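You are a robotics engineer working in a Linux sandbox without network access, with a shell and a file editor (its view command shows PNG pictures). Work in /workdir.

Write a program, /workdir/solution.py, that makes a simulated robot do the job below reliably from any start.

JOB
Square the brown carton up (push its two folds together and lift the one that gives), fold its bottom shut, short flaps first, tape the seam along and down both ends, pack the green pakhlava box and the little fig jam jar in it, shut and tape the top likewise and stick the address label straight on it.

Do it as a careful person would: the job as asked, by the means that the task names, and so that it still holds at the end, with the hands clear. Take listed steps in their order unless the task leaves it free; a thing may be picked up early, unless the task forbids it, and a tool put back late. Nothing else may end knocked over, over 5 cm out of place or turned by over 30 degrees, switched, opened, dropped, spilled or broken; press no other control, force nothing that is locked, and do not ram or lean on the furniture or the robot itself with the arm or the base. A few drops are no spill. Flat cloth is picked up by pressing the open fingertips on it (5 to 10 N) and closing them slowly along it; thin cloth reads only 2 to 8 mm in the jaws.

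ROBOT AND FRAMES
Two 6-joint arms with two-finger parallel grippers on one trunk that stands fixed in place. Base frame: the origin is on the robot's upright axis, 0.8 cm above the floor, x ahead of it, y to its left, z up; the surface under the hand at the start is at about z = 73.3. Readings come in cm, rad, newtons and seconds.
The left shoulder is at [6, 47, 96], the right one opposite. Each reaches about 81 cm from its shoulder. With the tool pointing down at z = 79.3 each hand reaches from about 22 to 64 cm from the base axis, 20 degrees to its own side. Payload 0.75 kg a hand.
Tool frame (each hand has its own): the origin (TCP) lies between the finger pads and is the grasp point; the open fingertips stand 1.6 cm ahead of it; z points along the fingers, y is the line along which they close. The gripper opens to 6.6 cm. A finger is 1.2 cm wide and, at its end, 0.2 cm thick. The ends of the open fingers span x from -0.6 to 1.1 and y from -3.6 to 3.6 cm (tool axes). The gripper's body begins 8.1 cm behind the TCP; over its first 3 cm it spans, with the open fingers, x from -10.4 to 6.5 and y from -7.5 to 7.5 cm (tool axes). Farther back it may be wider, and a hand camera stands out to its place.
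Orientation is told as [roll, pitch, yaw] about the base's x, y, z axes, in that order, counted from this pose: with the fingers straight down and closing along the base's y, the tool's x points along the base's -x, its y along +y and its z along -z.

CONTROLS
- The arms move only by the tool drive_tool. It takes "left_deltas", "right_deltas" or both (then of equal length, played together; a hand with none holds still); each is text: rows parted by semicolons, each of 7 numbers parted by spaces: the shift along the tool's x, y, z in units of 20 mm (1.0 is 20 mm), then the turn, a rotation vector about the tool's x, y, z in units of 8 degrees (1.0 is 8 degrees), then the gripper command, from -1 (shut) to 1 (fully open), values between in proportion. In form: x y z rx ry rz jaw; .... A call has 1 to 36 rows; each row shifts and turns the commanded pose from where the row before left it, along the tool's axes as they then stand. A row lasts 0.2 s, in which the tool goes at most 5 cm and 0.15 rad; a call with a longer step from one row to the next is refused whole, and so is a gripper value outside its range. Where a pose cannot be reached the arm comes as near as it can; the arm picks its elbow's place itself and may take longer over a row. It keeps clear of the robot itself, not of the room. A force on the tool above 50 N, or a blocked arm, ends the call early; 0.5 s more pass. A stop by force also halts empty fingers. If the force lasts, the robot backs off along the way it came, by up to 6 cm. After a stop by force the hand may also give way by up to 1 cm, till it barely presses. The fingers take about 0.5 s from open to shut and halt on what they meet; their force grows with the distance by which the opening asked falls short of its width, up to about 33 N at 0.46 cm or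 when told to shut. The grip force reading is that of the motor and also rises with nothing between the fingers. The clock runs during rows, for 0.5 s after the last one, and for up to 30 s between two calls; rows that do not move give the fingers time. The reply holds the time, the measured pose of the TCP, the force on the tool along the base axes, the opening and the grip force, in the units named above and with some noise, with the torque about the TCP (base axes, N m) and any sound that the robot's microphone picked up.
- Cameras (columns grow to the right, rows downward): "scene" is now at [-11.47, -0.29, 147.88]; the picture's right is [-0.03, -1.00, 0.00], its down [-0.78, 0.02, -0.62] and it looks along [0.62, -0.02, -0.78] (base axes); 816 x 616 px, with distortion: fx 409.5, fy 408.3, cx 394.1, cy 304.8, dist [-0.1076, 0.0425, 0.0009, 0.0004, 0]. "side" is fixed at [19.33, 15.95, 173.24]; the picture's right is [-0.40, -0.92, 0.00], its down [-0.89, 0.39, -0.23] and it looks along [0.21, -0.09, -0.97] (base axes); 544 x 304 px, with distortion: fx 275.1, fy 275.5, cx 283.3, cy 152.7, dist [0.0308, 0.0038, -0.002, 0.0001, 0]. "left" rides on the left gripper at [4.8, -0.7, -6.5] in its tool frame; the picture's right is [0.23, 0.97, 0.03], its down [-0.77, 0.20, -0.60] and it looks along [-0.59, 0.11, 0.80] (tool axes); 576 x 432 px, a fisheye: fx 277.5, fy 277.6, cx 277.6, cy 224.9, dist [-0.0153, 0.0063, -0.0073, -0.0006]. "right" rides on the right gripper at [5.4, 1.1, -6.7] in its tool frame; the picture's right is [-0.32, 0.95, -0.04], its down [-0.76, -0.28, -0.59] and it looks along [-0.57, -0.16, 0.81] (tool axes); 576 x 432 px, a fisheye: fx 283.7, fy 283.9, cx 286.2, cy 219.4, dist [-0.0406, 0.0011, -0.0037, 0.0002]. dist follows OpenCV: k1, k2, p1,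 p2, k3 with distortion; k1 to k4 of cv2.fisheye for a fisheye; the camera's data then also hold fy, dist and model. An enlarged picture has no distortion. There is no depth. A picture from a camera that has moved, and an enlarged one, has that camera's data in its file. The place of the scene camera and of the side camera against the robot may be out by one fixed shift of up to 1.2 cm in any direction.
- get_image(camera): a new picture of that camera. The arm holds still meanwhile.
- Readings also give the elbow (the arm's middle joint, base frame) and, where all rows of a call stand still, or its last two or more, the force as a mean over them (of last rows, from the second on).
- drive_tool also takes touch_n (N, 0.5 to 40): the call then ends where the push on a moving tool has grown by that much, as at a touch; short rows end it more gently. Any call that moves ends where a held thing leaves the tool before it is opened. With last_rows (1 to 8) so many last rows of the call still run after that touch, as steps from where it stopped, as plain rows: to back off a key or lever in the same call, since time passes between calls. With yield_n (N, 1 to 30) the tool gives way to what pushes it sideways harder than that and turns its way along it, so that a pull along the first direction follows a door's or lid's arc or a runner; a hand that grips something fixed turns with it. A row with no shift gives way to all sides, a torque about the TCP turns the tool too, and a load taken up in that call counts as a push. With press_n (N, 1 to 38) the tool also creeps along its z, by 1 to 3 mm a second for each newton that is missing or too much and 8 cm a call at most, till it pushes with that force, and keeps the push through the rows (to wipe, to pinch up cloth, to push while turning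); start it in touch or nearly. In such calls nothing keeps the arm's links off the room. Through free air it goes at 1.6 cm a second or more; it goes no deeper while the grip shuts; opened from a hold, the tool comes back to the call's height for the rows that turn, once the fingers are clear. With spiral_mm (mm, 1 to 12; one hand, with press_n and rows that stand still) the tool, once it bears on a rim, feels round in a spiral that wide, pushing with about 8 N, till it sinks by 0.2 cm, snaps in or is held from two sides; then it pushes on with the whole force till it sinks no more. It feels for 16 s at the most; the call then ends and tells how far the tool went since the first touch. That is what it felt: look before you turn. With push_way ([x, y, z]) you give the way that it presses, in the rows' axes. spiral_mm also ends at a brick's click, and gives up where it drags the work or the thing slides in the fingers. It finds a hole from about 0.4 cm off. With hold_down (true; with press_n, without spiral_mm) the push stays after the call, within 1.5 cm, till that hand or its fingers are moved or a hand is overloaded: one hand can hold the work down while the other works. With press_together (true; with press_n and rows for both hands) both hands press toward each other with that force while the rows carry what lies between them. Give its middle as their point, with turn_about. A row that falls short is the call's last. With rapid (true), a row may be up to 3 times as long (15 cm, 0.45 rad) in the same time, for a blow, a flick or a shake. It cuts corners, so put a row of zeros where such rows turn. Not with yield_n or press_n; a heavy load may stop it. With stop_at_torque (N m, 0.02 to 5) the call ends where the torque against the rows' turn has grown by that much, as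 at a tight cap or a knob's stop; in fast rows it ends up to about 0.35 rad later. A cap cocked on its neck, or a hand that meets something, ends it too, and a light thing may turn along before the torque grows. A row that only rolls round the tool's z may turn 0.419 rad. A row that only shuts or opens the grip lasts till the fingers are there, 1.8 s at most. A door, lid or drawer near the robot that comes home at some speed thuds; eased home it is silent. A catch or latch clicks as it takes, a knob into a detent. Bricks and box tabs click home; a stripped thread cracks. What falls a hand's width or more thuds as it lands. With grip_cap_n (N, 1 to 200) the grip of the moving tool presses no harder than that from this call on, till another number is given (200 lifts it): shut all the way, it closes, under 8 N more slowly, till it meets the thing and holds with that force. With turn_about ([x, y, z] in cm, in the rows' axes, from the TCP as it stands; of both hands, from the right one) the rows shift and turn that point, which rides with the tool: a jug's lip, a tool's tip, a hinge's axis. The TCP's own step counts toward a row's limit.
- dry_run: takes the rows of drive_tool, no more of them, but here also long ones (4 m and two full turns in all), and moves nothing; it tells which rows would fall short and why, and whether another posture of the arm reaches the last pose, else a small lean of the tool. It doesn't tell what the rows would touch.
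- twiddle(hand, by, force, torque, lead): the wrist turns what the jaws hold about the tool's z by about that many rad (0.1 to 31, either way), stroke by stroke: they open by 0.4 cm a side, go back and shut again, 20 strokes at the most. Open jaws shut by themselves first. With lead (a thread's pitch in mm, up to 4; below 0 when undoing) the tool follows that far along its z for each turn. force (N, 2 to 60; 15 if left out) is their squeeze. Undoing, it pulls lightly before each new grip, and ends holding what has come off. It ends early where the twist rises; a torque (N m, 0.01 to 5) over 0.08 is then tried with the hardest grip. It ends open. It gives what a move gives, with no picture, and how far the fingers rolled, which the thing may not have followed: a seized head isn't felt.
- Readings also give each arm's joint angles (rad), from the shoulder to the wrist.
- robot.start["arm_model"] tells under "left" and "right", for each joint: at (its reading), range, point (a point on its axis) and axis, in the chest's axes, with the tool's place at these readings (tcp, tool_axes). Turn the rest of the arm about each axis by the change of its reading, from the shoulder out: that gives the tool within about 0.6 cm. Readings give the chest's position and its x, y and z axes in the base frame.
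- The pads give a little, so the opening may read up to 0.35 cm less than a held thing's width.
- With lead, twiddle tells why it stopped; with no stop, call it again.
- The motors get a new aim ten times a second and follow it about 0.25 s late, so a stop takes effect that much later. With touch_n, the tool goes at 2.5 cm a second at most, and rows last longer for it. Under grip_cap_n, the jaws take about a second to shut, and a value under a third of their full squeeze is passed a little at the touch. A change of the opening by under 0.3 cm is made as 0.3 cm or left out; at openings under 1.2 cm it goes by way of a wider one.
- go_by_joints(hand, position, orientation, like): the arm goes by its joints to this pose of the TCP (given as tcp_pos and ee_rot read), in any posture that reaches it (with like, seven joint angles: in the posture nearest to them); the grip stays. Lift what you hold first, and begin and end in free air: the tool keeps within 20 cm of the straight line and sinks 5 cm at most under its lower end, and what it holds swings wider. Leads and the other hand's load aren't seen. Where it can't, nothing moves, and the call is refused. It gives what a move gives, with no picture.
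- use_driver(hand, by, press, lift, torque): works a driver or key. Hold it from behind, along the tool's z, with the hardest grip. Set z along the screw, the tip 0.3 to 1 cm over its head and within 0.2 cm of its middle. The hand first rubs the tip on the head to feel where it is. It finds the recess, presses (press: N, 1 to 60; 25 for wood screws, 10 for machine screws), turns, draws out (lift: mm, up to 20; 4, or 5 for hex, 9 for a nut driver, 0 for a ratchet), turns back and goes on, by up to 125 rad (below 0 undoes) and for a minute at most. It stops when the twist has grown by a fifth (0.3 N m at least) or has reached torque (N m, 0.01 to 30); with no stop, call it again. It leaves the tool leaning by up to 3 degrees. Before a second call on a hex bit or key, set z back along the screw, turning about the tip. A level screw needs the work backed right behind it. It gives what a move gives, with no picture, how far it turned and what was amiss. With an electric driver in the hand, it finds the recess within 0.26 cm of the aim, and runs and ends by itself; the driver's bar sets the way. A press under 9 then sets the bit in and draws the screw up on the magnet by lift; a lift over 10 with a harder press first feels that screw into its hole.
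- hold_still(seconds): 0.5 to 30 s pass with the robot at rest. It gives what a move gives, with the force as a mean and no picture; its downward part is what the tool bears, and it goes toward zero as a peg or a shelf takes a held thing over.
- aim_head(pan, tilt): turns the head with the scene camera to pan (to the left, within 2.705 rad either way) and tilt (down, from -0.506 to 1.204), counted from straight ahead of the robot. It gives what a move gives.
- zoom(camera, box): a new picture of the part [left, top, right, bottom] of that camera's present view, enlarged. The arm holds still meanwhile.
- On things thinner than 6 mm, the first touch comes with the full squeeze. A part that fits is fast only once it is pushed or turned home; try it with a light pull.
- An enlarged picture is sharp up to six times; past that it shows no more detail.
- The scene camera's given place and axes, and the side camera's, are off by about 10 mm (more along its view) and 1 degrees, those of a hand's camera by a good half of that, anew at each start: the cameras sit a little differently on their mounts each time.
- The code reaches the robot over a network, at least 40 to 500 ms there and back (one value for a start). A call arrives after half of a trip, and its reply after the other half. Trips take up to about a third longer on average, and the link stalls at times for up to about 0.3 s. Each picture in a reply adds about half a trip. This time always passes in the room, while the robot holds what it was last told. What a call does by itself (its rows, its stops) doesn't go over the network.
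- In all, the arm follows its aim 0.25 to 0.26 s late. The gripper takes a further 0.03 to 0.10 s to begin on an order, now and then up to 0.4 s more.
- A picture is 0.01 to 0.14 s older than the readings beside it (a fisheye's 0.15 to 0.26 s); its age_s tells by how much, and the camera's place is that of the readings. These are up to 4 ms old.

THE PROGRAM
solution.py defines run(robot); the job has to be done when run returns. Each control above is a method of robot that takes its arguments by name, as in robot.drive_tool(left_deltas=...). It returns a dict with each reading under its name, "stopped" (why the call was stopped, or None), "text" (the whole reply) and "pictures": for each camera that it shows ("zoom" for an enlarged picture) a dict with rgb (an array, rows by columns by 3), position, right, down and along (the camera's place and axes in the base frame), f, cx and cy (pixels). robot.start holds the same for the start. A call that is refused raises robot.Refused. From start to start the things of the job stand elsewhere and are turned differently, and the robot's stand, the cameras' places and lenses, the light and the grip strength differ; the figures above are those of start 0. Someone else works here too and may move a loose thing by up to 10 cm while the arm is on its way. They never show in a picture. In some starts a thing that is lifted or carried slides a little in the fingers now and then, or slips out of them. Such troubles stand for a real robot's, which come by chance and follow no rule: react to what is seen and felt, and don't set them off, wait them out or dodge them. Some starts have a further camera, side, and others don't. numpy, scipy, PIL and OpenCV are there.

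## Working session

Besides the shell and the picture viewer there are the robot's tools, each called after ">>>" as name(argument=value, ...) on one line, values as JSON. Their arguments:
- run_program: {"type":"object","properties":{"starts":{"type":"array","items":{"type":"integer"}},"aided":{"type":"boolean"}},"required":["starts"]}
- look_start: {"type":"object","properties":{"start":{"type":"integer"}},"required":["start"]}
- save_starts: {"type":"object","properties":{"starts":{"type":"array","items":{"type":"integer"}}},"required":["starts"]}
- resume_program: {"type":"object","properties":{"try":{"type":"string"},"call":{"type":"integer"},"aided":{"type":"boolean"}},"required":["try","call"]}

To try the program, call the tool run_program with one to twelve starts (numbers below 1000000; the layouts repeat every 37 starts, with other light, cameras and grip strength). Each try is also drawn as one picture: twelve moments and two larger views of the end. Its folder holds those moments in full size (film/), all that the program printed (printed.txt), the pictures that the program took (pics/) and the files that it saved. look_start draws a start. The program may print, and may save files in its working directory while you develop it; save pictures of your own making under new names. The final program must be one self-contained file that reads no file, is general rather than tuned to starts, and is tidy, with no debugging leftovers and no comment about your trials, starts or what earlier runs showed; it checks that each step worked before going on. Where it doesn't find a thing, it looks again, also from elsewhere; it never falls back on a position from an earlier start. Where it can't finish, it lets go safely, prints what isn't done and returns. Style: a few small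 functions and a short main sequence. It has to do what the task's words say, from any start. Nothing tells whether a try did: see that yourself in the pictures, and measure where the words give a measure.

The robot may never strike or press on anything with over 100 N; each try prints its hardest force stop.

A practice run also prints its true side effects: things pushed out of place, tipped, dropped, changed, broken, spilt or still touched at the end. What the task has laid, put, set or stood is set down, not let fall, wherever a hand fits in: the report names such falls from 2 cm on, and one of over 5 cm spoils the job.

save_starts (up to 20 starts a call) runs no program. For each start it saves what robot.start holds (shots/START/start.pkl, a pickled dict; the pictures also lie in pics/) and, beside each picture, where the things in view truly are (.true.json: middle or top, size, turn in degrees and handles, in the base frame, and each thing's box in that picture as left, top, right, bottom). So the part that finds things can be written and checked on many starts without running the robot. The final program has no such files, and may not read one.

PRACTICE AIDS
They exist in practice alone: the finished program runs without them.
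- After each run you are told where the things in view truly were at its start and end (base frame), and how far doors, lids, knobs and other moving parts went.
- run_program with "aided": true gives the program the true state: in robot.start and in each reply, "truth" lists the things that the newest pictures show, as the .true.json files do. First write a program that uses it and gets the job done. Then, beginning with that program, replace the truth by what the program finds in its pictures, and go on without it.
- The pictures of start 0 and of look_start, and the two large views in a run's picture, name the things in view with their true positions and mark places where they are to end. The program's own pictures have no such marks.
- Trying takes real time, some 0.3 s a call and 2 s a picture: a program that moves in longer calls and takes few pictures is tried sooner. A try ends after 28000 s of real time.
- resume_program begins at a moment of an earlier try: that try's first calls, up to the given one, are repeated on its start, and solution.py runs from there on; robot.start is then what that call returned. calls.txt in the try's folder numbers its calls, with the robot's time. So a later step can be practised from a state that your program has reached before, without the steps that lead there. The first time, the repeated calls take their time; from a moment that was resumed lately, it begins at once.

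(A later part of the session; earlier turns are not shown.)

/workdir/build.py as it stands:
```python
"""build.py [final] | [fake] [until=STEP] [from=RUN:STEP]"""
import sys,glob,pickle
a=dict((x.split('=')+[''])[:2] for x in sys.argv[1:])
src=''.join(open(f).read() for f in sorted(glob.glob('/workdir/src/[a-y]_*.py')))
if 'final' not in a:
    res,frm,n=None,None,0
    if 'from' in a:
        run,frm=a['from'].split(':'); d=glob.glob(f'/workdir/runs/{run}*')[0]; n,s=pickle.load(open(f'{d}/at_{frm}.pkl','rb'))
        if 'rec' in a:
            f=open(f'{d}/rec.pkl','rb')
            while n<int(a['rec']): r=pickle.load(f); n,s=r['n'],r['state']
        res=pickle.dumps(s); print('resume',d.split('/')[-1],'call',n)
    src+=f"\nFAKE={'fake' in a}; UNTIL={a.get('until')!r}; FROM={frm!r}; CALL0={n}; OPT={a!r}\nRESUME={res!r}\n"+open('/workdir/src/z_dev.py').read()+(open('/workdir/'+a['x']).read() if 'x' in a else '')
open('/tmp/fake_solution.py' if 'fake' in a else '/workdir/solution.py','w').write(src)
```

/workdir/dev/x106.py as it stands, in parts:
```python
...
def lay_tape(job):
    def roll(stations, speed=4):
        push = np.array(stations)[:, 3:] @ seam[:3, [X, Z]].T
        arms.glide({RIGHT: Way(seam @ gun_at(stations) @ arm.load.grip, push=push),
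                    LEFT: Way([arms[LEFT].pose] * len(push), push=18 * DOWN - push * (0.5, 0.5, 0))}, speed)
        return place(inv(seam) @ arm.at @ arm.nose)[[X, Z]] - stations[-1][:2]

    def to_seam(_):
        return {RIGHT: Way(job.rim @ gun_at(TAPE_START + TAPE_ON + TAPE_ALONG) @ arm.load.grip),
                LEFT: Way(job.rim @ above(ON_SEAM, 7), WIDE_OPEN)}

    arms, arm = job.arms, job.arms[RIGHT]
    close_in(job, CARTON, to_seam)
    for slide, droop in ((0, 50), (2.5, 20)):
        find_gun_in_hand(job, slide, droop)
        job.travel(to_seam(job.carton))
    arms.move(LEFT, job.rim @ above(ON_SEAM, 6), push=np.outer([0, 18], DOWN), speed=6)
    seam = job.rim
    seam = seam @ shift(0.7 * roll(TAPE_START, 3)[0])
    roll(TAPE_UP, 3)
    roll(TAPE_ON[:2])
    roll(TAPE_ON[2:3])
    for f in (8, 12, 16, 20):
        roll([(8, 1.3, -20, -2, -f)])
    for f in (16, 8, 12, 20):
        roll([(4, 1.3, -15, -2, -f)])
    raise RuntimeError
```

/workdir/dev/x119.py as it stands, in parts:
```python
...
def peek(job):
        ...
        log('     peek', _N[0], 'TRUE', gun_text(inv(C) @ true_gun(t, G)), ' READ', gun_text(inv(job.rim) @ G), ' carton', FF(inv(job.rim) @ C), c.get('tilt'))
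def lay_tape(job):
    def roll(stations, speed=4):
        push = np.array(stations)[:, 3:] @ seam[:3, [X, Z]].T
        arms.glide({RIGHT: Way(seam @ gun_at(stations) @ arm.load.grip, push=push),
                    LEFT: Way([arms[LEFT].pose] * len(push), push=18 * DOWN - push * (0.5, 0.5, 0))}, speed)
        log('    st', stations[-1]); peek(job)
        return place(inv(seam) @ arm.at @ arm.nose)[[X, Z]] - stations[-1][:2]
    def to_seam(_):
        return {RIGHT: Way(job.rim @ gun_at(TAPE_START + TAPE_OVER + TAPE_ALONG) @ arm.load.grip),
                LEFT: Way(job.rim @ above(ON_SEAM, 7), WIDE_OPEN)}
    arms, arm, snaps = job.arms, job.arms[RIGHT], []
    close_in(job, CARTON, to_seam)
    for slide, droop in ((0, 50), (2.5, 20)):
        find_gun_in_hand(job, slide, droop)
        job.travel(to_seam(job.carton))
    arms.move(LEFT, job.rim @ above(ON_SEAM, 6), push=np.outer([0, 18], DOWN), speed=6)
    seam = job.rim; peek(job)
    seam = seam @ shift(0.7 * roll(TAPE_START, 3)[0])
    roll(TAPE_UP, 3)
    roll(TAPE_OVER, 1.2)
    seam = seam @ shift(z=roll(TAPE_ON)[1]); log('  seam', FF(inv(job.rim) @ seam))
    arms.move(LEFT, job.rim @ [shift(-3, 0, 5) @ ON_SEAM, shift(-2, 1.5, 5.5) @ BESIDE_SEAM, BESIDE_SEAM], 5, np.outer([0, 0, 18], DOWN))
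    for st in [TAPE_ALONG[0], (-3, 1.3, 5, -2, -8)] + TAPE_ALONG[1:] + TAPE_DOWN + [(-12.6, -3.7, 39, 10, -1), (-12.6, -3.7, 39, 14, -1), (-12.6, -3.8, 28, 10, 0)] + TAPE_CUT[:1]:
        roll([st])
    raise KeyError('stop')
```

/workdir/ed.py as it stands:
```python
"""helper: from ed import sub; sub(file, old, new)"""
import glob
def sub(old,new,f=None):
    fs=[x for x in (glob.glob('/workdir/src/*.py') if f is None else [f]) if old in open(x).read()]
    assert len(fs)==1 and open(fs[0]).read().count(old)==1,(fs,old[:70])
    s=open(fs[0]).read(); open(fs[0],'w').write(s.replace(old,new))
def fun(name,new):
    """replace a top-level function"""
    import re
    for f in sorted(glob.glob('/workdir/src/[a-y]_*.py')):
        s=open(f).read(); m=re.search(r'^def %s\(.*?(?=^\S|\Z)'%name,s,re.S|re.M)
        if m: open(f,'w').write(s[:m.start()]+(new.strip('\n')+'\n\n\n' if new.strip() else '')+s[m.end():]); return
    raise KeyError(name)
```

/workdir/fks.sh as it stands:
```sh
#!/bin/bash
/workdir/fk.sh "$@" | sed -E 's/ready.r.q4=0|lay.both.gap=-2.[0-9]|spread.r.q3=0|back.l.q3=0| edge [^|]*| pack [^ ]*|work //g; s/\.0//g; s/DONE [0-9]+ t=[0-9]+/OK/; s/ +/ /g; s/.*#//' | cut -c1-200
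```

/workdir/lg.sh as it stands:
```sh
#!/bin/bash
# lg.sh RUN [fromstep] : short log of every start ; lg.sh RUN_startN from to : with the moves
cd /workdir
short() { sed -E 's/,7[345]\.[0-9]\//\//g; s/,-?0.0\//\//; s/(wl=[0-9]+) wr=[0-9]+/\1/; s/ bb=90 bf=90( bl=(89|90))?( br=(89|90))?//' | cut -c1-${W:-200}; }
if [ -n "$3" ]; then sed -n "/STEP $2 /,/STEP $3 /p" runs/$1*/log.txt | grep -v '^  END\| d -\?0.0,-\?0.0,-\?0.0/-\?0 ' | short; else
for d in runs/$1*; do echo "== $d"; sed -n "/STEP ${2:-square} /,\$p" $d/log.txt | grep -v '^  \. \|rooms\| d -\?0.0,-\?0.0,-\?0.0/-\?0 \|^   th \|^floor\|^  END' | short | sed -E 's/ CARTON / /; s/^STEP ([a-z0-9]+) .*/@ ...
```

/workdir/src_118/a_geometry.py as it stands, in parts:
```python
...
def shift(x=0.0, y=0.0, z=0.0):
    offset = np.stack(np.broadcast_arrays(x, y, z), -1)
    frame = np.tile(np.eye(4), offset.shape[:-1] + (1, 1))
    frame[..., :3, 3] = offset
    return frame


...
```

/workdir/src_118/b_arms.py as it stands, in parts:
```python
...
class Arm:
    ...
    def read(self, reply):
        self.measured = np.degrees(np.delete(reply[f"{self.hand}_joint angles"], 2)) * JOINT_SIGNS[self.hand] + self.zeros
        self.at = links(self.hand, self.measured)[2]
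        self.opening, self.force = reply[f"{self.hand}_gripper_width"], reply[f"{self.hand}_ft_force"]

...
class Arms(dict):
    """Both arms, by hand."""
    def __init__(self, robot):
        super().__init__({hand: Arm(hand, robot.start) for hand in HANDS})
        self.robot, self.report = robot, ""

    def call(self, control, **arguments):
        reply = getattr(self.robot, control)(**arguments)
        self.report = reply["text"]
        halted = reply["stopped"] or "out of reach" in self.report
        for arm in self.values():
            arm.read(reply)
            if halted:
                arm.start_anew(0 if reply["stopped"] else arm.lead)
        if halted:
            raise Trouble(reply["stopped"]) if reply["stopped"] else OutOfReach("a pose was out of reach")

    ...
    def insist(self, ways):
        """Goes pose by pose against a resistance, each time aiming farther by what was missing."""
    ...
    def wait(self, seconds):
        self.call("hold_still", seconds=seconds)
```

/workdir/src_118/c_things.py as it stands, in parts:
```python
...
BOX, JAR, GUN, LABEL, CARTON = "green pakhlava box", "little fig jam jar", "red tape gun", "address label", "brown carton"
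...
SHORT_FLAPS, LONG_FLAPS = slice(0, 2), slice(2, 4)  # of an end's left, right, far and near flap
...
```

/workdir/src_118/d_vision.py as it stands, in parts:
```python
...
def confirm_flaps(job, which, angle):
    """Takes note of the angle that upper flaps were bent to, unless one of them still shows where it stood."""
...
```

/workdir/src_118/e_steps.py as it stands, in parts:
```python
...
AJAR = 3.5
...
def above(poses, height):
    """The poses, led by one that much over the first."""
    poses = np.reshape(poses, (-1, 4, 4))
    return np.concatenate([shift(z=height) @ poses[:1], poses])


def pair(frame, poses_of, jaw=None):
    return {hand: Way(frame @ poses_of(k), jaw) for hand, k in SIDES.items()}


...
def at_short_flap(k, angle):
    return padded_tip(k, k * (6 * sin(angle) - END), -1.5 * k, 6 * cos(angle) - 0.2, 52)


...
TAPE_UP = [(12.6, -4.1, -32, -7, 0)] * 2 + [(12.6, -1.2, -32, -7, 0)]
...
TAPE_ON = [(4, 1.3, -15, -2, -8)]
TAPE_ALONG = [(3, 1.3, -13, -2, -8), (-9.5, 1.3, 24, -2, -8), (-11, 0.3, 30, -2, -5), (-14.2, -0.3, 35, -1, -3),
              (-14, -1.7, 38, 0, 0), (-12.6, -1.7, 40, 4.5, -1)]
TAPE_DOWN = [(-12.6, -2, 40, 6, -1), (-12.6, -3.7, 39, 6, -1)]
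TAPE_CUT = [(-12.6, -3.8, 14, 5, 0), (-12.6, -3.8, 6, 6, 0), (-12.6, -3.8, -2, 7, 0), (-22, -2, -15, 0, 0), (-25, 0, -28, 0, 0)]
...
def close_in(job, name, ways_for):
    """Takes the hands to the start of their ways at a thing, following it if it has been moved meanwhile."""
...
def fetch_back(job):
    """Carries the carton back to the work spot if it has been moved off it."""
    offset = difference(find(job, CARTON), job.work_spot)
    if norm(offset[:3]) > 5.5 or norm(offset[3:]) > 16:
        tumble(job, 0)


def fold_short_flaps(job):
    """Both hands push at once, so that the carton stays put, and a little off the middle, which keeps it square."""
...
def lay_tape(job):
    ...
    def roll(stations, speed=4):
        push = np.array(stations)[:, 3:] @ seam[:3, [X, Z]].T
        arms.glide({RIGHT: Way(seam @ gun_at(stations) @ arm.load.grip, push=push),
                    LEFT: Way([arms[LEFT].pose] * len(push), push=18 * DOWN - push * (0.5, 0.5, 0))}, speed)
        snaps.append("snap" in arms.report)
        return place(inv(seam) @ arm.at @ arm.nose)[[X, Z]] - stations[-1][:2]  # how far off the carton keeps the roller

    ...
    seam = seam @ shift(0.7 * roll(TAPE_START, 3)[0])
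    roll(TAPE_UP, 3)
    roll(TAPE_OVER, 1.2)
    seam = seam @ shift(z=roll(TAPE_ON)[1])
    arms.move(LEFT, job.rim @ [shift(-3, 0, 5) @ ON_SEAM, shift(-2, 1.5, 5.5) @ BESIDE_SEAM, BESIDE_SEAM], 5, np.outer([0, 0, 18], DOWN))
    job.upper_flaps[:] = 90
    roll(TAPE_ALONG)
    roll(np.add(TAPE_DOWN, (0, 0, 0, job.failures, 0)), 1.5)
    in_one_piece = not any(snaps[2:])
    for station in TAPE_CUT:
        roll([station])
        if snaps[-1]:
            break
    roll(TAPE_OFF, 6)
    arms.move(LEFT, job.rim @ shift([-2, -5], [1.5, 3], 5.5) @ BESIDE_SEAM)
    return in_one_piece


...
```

```bash
cd /workdir && cat > /tmp/e.py <<'EOF'
from ed import *
sub("""(-11, 0.3, 30, -2, -5), (-14.2, -0.3, 35, -1, -3),
              (-14, -1.7, 38, 0, 0), (-12.6, -1.7, 40, 4.5, -1)]
TAPE_DOWN = [(-12.6, -2, 40, 6, -1),""", """(-11, 0.5, 30, -2, -5), (-14.2, 0, 35, -1, -2.5),
              (-14, -0.9, 38, 0, 0), (-12.6, -0.9, 40, 4.5, -1)]
TAPE_DOWN = [(-12.6, -1.2, 40, 6, -1),""")
sub('''self.robot, self.report = robot, ""''', '''self.robot, self.snaps = robot, 0  # snaps: how often that sound was heard''')
sub('''        self.report = reply["text"]
        halted = reply["stopped"] or "out of reach" in self.report
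''', '''        self.snaps += "snap" in reply["text"]
        halted = reply["stopped"] or "out of reach" in reply["text"]
''')
sub('''        snaps.append("snap" in arms.report)
''', '')
sub('arms, arm, snaps = job.arms, job.arms[RIGHT], []', 'arms, arm = job.arms, job.arms[RIGHT]')
sub('''    roll(TAPE_UP, 3)
''', '''    roll(TAPE_UP, 3)
    arms.snaps = 0
''')
sub('''    in_one_piece = not any(snaps[2:])
''', '''    in_one_piece, arms.snaps = not arms.snaps, 0
''')
sub('if snaps[-1]:', 'if arms.snaps:')
EOF
PYTHONPATH=. python3 /tmp/e.py; grep -n "report\|snaps" src/*.py
python3 - <<'EOF'
s=open('/workdir/dev/x119.py').read()
s=s[:s.index('def lay_tape')]
s+='''
_glide = Arms.glide
def glide(self, ways, speed=8):
    _glide(self, ways, speed)
    import sys
    f = sys._getframe(1)
    if f.f_code.co_name == 'roll' and f.f_locals['stations'][-1][2] in (-32, -15, 40, 39) and len(f.f_locals['stations']) + (f.f_locals['stations'][-1][0] > 0) > 1: peek(JOB)
Arms.glide = glide
'''
open('/workdir/dev/x121.py','w').write(s)
EOF
./fks.sh 0 9 | tail -5; python3 build.py x=dev/x121.py; W=170 ./lg.sh 118_start124 bshort bfar
```

```text
src/b_arms.py:126:        self.robot, self.snaps = robot, 0  # snaps: how often that sound was heard
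src/b_arms.py:130:        self.snaps += "snap" in reply["text"]
src/e_steps.py:532:    arms.snaps = 0
src/e_steps.py:539:    in_one_piece, arms.snaps = not arms.snaps, 0
src/e_steps.py:542:        if arms.snaps:
src/z_dev.py:49:    pickle.dump(dict(n=_N[0], kind=kind, cam=job.robot.cam, step=_N[2], pic={k: v for k, v in job.robot.pic.items() if k != 'rgb'}, truth=job.robot.truth, state=snapshot(job), **extra), _REC); _REC.flush()
src/z_dev.py:62:def snapshot(job): return plain(dict(job={k: v for k, v in vars(job).items() if k not in ('robot', 'arms')}, arms={h: vars(a) for h, a in job.arms.items()}))
src/z_dev.py:124:            _N[2] = name; log('STEP', name, _N[0], 't=%.0f' % _N[1]); pickle.dump((_N[0], snapshot(job)), open('at_%s.pkl' % name, 'wb'))
0 43,-14/-59| 43,-14/-59| OK 
9 43,-14/-59| 43,-14/-59| OK 
STEP bshort 114 t=257
  . 117 travel:396 l e=0.2,-0.0,-0.1 r0 F=-6,10,-4 w3.6 r e=0.2,-0.3,-0.4 r0 F=-1,-0,-0 w3.4
  . 119 fold_short_flaps:1245 l e=-0.1,0.0,0.0 r0 F=-7,11,-3 w3.6 r e=0.0,-0.1,0.0 r0 F=17,4,2 w3.4
  . 120 insist:376 l e=-0.2,0.1,0.0 r0 F=-9,12,-2 w3.6 r e=0.4,-0.7,0.0 r1 F=18,3,2 w3.5
  . 121 insist:376 l e=-0.5,-0.1,0.2 r0 F=-10,15,-2 w3.6 r e=1.3,-2.0,0.4 r3 F=17,-1,6 w3.5
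  . 122 insist:376 l e=-1.2,-0.6,0.6 r1 F=-17,22,3 w3.5 r e=2.9,-3.9,1.1 r5 F=17,-6,10 w3.5
  . 123 insist:376 l e=-0.8,-0.5,1.8 r1 F=-15,21,10 w3.5 r e=3.8,-4.5,2.3 r7 F=13,-11,17 w3.5
  . 124 insist:376 l e=1.1,0.1,4.5 r4 F=-7,15,33 w3.5 r e=5.0,-3.9,4.0 r10 F=24,-7,35 w3.3
  . 125 insist:376 l e=0.0,0.0,0.0 r0 F=-7,8,2 w3.4 r e=0.0,0.0,0.0 r0 F=-7,-2,1 w3.5 stopped in row 4 (right hand): the force on the tool passed its limit at 50 N (the r
RETRY stopped in row 4 (right hand): the force on the tool passed its limit at 50 N (the readings are from after the stop); the commanded pose is now the measured one
  . 126 rise:1011 l e=0.9,0.5,1.0 r2 F=1,-2,-4 w3.4
  . 127 rise:1011 r e=-0.1,-0.0,0.5 r1 F=-2,-0,-3 w3.5
  128 SEE carton s q1.12 41.8,-13.3/-55 d -1.7,-0.6/4 v 91 err -0.6,-0.4/0.7 bb=-13 bf=-13 bl=25 br=25 tb=6 tf=-4 wl=92
  129 SEE carton s q1.08 41.5,-13.1/-56 d -0.4,-0.2/-0 v 89 err -0.9,-0.2/0.4 bb=-13 bf=-13 bl=25 br=25 tb=6 tf=-4 wl=92
  . 130 travel:396 l e=0.7,0.2,1.0 r2 F=7,-11,1 w3.4 r e=-0.0,-0.0,0.5 r1 F=-16,-4,-6 w3.5
  . 131 settle:418 l e=0.1,0.1,-0.4 r1 F=-1,1,1 w3.4
  . 132 settle:420 l e=0.0,0.1,-0.2 r0 F=6,-11,2 w3.4
  . 133 settle:418 r e=0.1,-0.0,-0.3 r0 F=1,0,3 w3.5
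  . 134 settle:420 r e=0.1,-0.0,-0.2 r0 F=10,2,3 w3.5
  135 SEE carton s q1.03 41.5,-13.1/-56 d 0.0,-0.0/-1 v 89 err -0.9,-0.2/-0.2 bb=-13 bf=-13 bl=25 br=25 tb=6 tf=-4 wl=92
  . 136 fold_short_flaps:1245 l e=-0.1,0.1,-0.1 r0 F=-5,10,-2 w3.4 r e=-0.1,0.1,-0.2 r0 F=18,6,3 w3.5
  . 137 insist:376 l e=-0.1,0.0,0.0 r0 F=-6,10,-2 w3.4 r e=0.0,-0.0,-0.2 r0 F=17,6,3 w3.5
  . 138 insist:376 l e=-0.1,-0.1,0.1 r0 F=-7,12,-3 w3.4 r e=0.4,-0.3,-0.2 r0 F=17,4,2 w3.5
  . 139 insist:376 l e=-0.1,-0.1,0.5 r0 F=-8,11,0 w3.4 r e=0.6,-0.7,0.1 r1 F=16,4,2 w3.5
  . 140 insist:376 l e=0.1,-0.3,1.0 r1 F=-2,4,4 w3.6 r e=0.7,-0.7,0.1 r1 F=14,3,3 w3.5
  . 141 insist:376 l e=0.1,-0.3,0.8 r1 F=1,-4,6 w3.6 r e=0.5,-0.4,0.4 r1 F=3,-1,6 w3.5
  . 142 insist:376 l e=0.2,-0.2,0.5 r1 F=2,-4,6 w3.6 r e=0.3,-0.1,0.3 r1 F=2,0,5 w3.5
  . 143 insist:376 l e=0.2,-0.1,0.4 r1 F=-3,6,-0 w3.6 r e=-0.1,0.1,0.1 r0 F=-11,-5,2 w3.5
  . 144 fold_short_flaps:1247
  . 145 fold_short_flaps:1248 l e=0.2,-0.0,-0.3 r0 F=2,-3,-4 w3.6 r e=-0.0,0.1,-0.1 r0 F=-16,-5,-6 w3.5
  146 SEE carton s q1.32 41.5,-13.1/-56 d 0.0,-0.1/1 v 90 err -0.9,-0.3/0.3 bb=-13 bf=-13 bl=68 br=64 tb=6 tf=-4 wl=92
STEP bfar 147 t=322
```

```bash
cd /workdir && grep -n "SEE carton\|STEP" runs/118_start124/log.txt | sed -n '/STEP square/,/STEP bfar/p' | cut -c1-170 | head -14; for s in runs/118_start* runs/114_start* runs/108_start*; do echo -n "$(basename $s) "; grep "SEE carton\|STEP" $s/log.txt | sed -n '/STEP bshort/,/STEP bfar/p' | sed -n 2p | sed 's/.* v /v /'; done; ls runs/118_start124 | head -30
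```

```text
59:STEP square 67 t=116
60:  68 SEE carton s q1.75 48.3,-20.5,74.9/-81 d -0.0,0.0,0.0/-0 v 1 err -0.1,-0.6/-0.9 
62:  69 SEE carton s q1.75 48.3,-20.5,74.9/-81 d -0.0,-0.0,0.0/-0 v 0 err -0.1,-0.6/-1.0 
64:  71 SEE carton s q1.73 48.3,-20.5,74.9/-81 d 0.0,-0.0,0.0/0 v 2 err -0.1,-0.6/-1.0 
66:  73 SEE carton s q1.30 41.7,-20.7,74.9/-76 d -0.9,-0.4,0.0/-7 v 1 err -0.4,-0.5/-0.9 
68:  74 SEE carton s q1.29 41.7,-20.7,74.9/-76 d -0.0,-0.0,0.0/0 v 2 err -0.4,-0.5/-0.9 
70:  76 SEE carton s q1.21 41.7,-20.8,74.9/-76 d 0.0,-0.0,0.0/0 v 2 err -0.5,-0.5/-0.7 
106:  104 SEE carton s q1.20 40.5,-15.7,74.9/-77 d 0.2,0.1,0.0/-1 v 91 err -0.5,-0.5/-0.7 wl=89 wr=89
107:STEP t1 104 t=226
110:  105 SEE carton s q1.21 40.5,-15.7,74.9/-77 d 0.0,0.0,0.0/-0 v 91 err -0.4,-0.5/-0.7 wl=89 wr=89
112:  107 SEE carton s q1.27 40.5,-15.7,74.9/-77 d -0.0,-0.0,0.0/-0 v 91 err -0.4,-0.5/-0.8 wl=89 wr=89
118:  113 SEE carton s q0.56 49.7,-15.2,74.9/-59 d 4.5,5.2,0.0/-0 v 67 err 6.2,-1.4/-0.0 wl=106 wr=106
119:  113 SEE carton s q1.60 43.2,-14.4,74.9/-59 d 0.5,-0.0,0.0/-0 v 106 err -0.3,-0.6/-0.4 wl=106 wr=106
120:  114 SEE carton s q1.55 43.2,-14.4,74.9/-59 d 0.4,-0.1,0.0/-0 v 106 err -0.3,-0.6/-0.5 wl=106 wr=106
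118_start112 v 82 err 0.3,0.1/0.2 wl=83 wr=83
118_start114 v 95 err -0.2,-0.4/0.3 wl=95 wr=95
118_start116 v 88 err 0.2,-0.3/-0.0 wl=88 wr=88
118_start119 v 96 err 0.0,0.3/0.4 wl=96 wr=96
118_start123 v 96 err -0.6,-0.3/-0.7 wl=97 wr=97
118_start124 v 106 err -0.3,-0.6/-0.5 wl=106 wr=106
118_start134 v 90 err -0.7,-0.1/0.8 wl=90 wr=90
118_start21 v 100 err 0.0,0.0/0.7 wl=101 wr=101
118_start85 v 91 err 0.2,-0.3/-0.5 wl=91 wr=91
118_start95 v 98 err 0.1,0.1/1.1 wl=99 wr=99
114_start52 v 84 err 0.1,-0.3/0.1 wl=84 wr=84
114_start54 v 92 err -0.2,0.4/1.1 wl=92 wr=92
114_start56 v 86 err -0.6,-0.0/-0.1 wl=86 wr=86
114_start57 v 84 err -0.6,0.4/0.4 wl=85 wr=85
114_start59 v 98 err -0.1,-0.5/-0.6 wl=99 wr=99
114_start61 v 91 err 0.4,-0.4/0.3 wl=91 wr=91
114_start62 v 100 err -0.2,0.1/-0.1 wl=99 wr=99
114_start76 v 88 err 0.4,-0.4/0.3 wl=88 wr=88
114_start78 v 94 err -0.3,-0.3/-0.5 wl=94 wr=94
114_start81 v 92 err -0.6,-0.0/0.2 wl=92 wr=92
108_start74 v 82 err 0.3,-0.3/0.1 wl=82 wr=82
108_start80 v 96 err -0.1,0.6/1.3 wl=97 wr=97
108_start83 v 100 err 0.1,0.6/0.7 wl=100 wr=100
108_start84 v 95 err -0.6,0.2/0.3 wl=95 wr=95
108_start85 v 101 err -0.1,-0.4/-0.7 wl=101 wr=101
108_start88 v 82 err 1.0,0.3/1.9 wl=82 wr=82
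108_start90 v 91 err -0.4,-0.2/0.3 wl=92 wr=92
108_start92 v 92 err -0.2,0.1/0.6 wl=93 wr=93
at_aside.pkl
at_back.pkl
at_bfar.pkl
at_blong.pkl
at_bnear.pkl
at_box.pkl
at_bshort.pkl
at_btape.pkl
at_jar.pkl
at_label.pkl
at_lay.pkl
at_press.pkl
at_ready.pkl
at_room.pkl
at_slide.pkl
at_spread.pkl
at_square.pkl
at_survey.pkl
at_t1.pkl
at_t2.pkl
at_t3.pkl
at_tfar.pkl
at_tlong.pkl
at_tnear.pkl
at_tshort.pkl
at_ttape.pkl
calls.txt
film
film.png
log.txt
```

```bash
cd /workdir && cat > /tmp/e.py <<'EOF'
from ed import *
fun('fold_short_flaps', '''def fold_short_flaps(job):
    """Both hands push at once, so that the carton stays put, and to that side of the middle which squares it."""
    def at_flap(k, angles):
        return shift(y=k * np.interp(job.angle, [92, 104], [0, 3])) @ at_short_flap(k, np.array(angles))

    arms = job.arms
    fetch_back(job)
    close_in(job, CARTON, lambda _: pair(job.rim, lambda k: above(at_flap(k, [-25, 50, 110]), 4), AJAR))
    rim = job.rim
    arms.glide(pair(rim, lambda k: [shift(z=1) @ at_flap(k, -20), at_flap(k, -5)]))
    arms.insist(pair(rim, lambda k: at_flap(k, [12, 30, 50, 70, 90, 112, 112])))
    arms.wait(6)
    arms.glide(pair(rim, lambda k: [*at_flap(k, [85, 50]), shift(-3 * k, 0, 7) @ at_flap(k, 45)]))
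    confirm_flaps(job, SHORT_FLAPS, 70)
''')
EOF
PYTHONPATH=. python3 /tmp/e.py; python3 build.py from=118_start124:bshort until=bfar
```

```text
resume 118_start124 call 114
```

>>> resume_program(try="118_start124", call=114, aided=true)

```text
start 124: the program ran to its end; ended at 298 s after 18 calls; force stops 0; side effects: none; picture: runs/121_start124/film.png
truly, at the start (base frame, cm): brown carton middle [47.1, -12.5, 74.9], turned -80.0 degrees; green pakhlava box middle [45.2, 28.7, 76.5], turned -8.0 degrees; brown carton inside top [42.7, -13.3, 82.6], turned -80.0 degrees; little fig jam jar middle [46.3, 12.4, 77.3], turned -119.0 degrees; address label middle [58.4, 23.8, 82.2], turned -89.0 degrees; brown carton left bottom flap middle [38.1, -10.6, 75.6], turned to 0.0 degrees (shut 90.0, open 0.0); brown carton front bottom flap middle [38.4, -14.1, 74.9], turned to 0.0 degrees (shut 90.0, open 0.0); brown carton left wall middle [46.5, -9.1, 75.6], turned to 2.0 degrees (shut 90.0, open 0.0); brown carton back bottom flap middle [41.0, -28.9, 75.8], turned to 0.0 degrees (shut 90.0, open 0.0); brown carton left top flap middle [54.9, -7.6, 75.6], turned to 0.0 degrees (shut 90.0, open 0.0); brown carton front top flap middle [55.9, -11.0, 74.9], turned to 0.0 degrees (shut 90.0, open 0.0); brown carton back wall middle [49.8, -27.3, 75.8], turned to 178.0 degrees (shut 90.0, open 0.0); brown carton back top flap middle [58.5, -25.7, 75.8], turned to 0.0 degrees (shut 90.0, open 0.0); label feeder middle [61.0, 23.8, 78.5], turned -89.0 degrees
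truly, at the end (base frame, cm): brown carton middle [37.0, -18.1, 87.4], turned -62.0 degrees; green pakhlava box middle [45.2, 28.7, 76.5], turned -8.0 degrees; brown carton inside top [43.7, -14.4, 91.8], turned -62.0 degrees; little fig jam jar middle [46.3, 12.4, 77.3], turned -119.0 degrees; address label middle [58.4, 23.8, 82.2], turned -89.0 degrees; brown carton right bottom flap middle [47.4, -21.2, 93.7], turned to 64.8 degrees (shut 90.0, open 0.0); brown carton left bottom flap middle [40.1, -7.7, 93.4], turned to 69.4 degrees (shut 90.0, open 0.0); brown carton back bottom flap middle [50.4, -10.7, 96.3], turned to 0.3 degrees (shut 90.0, open 0.0); brown carton front bottom flap middle [37.0, -18.1, 96.3], turned to -0.5 degrees (shut 90.0, open 0.0); brown carton left wall middle [38.4, -4.6, 87.4], turned to 90.2 degrees (shut 90.0, open 0.0); brown carton right wall middle [49.1, -24.2, 87.4], turned to 90.2 degrees (shut 90.0, open 0.0); brown carton back wall middle [50.5, -10.7, 87.4], turned to 89.8 degrees (shut 90.0, open 0.0); brown carton left top flap middle [38.4, -4.6, 78.9], turned to 0.4 degrees (shut 90.0, open 0.0); brown carton right top flap middle [49.1, -24.2, 78.9], turned to -0.1 degrees (shut 90.0, open 0.0); brown carton back top flap middle [50.4, -10.7, 78.5], turned to 1.3 degrees (shut 90.0, open 0.0); brown carton front top flap middle [37.0, -18.1, 78.5], turned to 0.2 degrees (shut 90.0, open 0.0)
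truly, parts that move: brown carton left bottom flap turns from 90 (shut) to 0 (open) degrees: 0 at the start, 0 to 117.5 on the way, 69.4 at the end; brown carton front bottom flap turns from 90 (shut) to 0 (open) degrees: 0 at the start, -0.5 to 0.1 on the way, -0.5 at the end; brown carton left wall turns from 90 (shut) to 0 (open) degrees: 2 at the start, 2 to 135 on the way, 90.2 at the end; brown carton back bottom flap turns from 90 (shut) to 0 (open) degrees: 0 at the start, 0 to 0.3 on the way, 0.3 at the end; brown carton left top flap turns from 90 (shut) to 0 (open) degrees: 0 at the start, 0 to 0.4 on the way, 0.4 at the end; brown carton front top flap turns from 90 (shut) to 0 (open) degrees: 0 at the start, -0.5 to 0.3 on the way, 0.2 at the end; brown carton back wall turns from 90 (shut) to 0 (open) degrees: 178 at the start, 45 to 178 on the way, 89.8 at the end; brown carton back top flap turns from 90 (shut) to 0 (open) degrees: 0 at the start, 0 to 1.6 on the way, 1.3 at the end
```

```bash
cd /workdir; python3 build.py x=dev/x121.py; python3 -c "import ast;ast.parse(open('solution.py').read())"; tail -12 solution.py
```

```text
    if t and c:
        C = true_carton(job); C[2, 3] = c['centre'][2] + 5.0
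        if job.stance == BOTTOM_UP: C[2, 3] = c['centre'][2] + 5.1
        log('     peek', _N[0], 'TRUE', gun_text(inv(C) @ true_gun(t, G)), ' READ', gun_text(inv(job.rim) @ G), ' carton', FF(inv(job.rim) @ C), c.get('tilt'))

_glide = Arms.glide
def glide(self, ways, speed=8):
    _glide(self, ways, speed)
    import sys
    f = sys._getframe(1)
    if f.f_code.co_name == 'roll' and f.f_locals['stations'][-1][2] in (-32, -15, 40, 39) and len(f.f_locals['stations']) + (f.f_locals['stations'][-1][0] > 0) > 1: peek(JOB)
Arms.glide = glide
```

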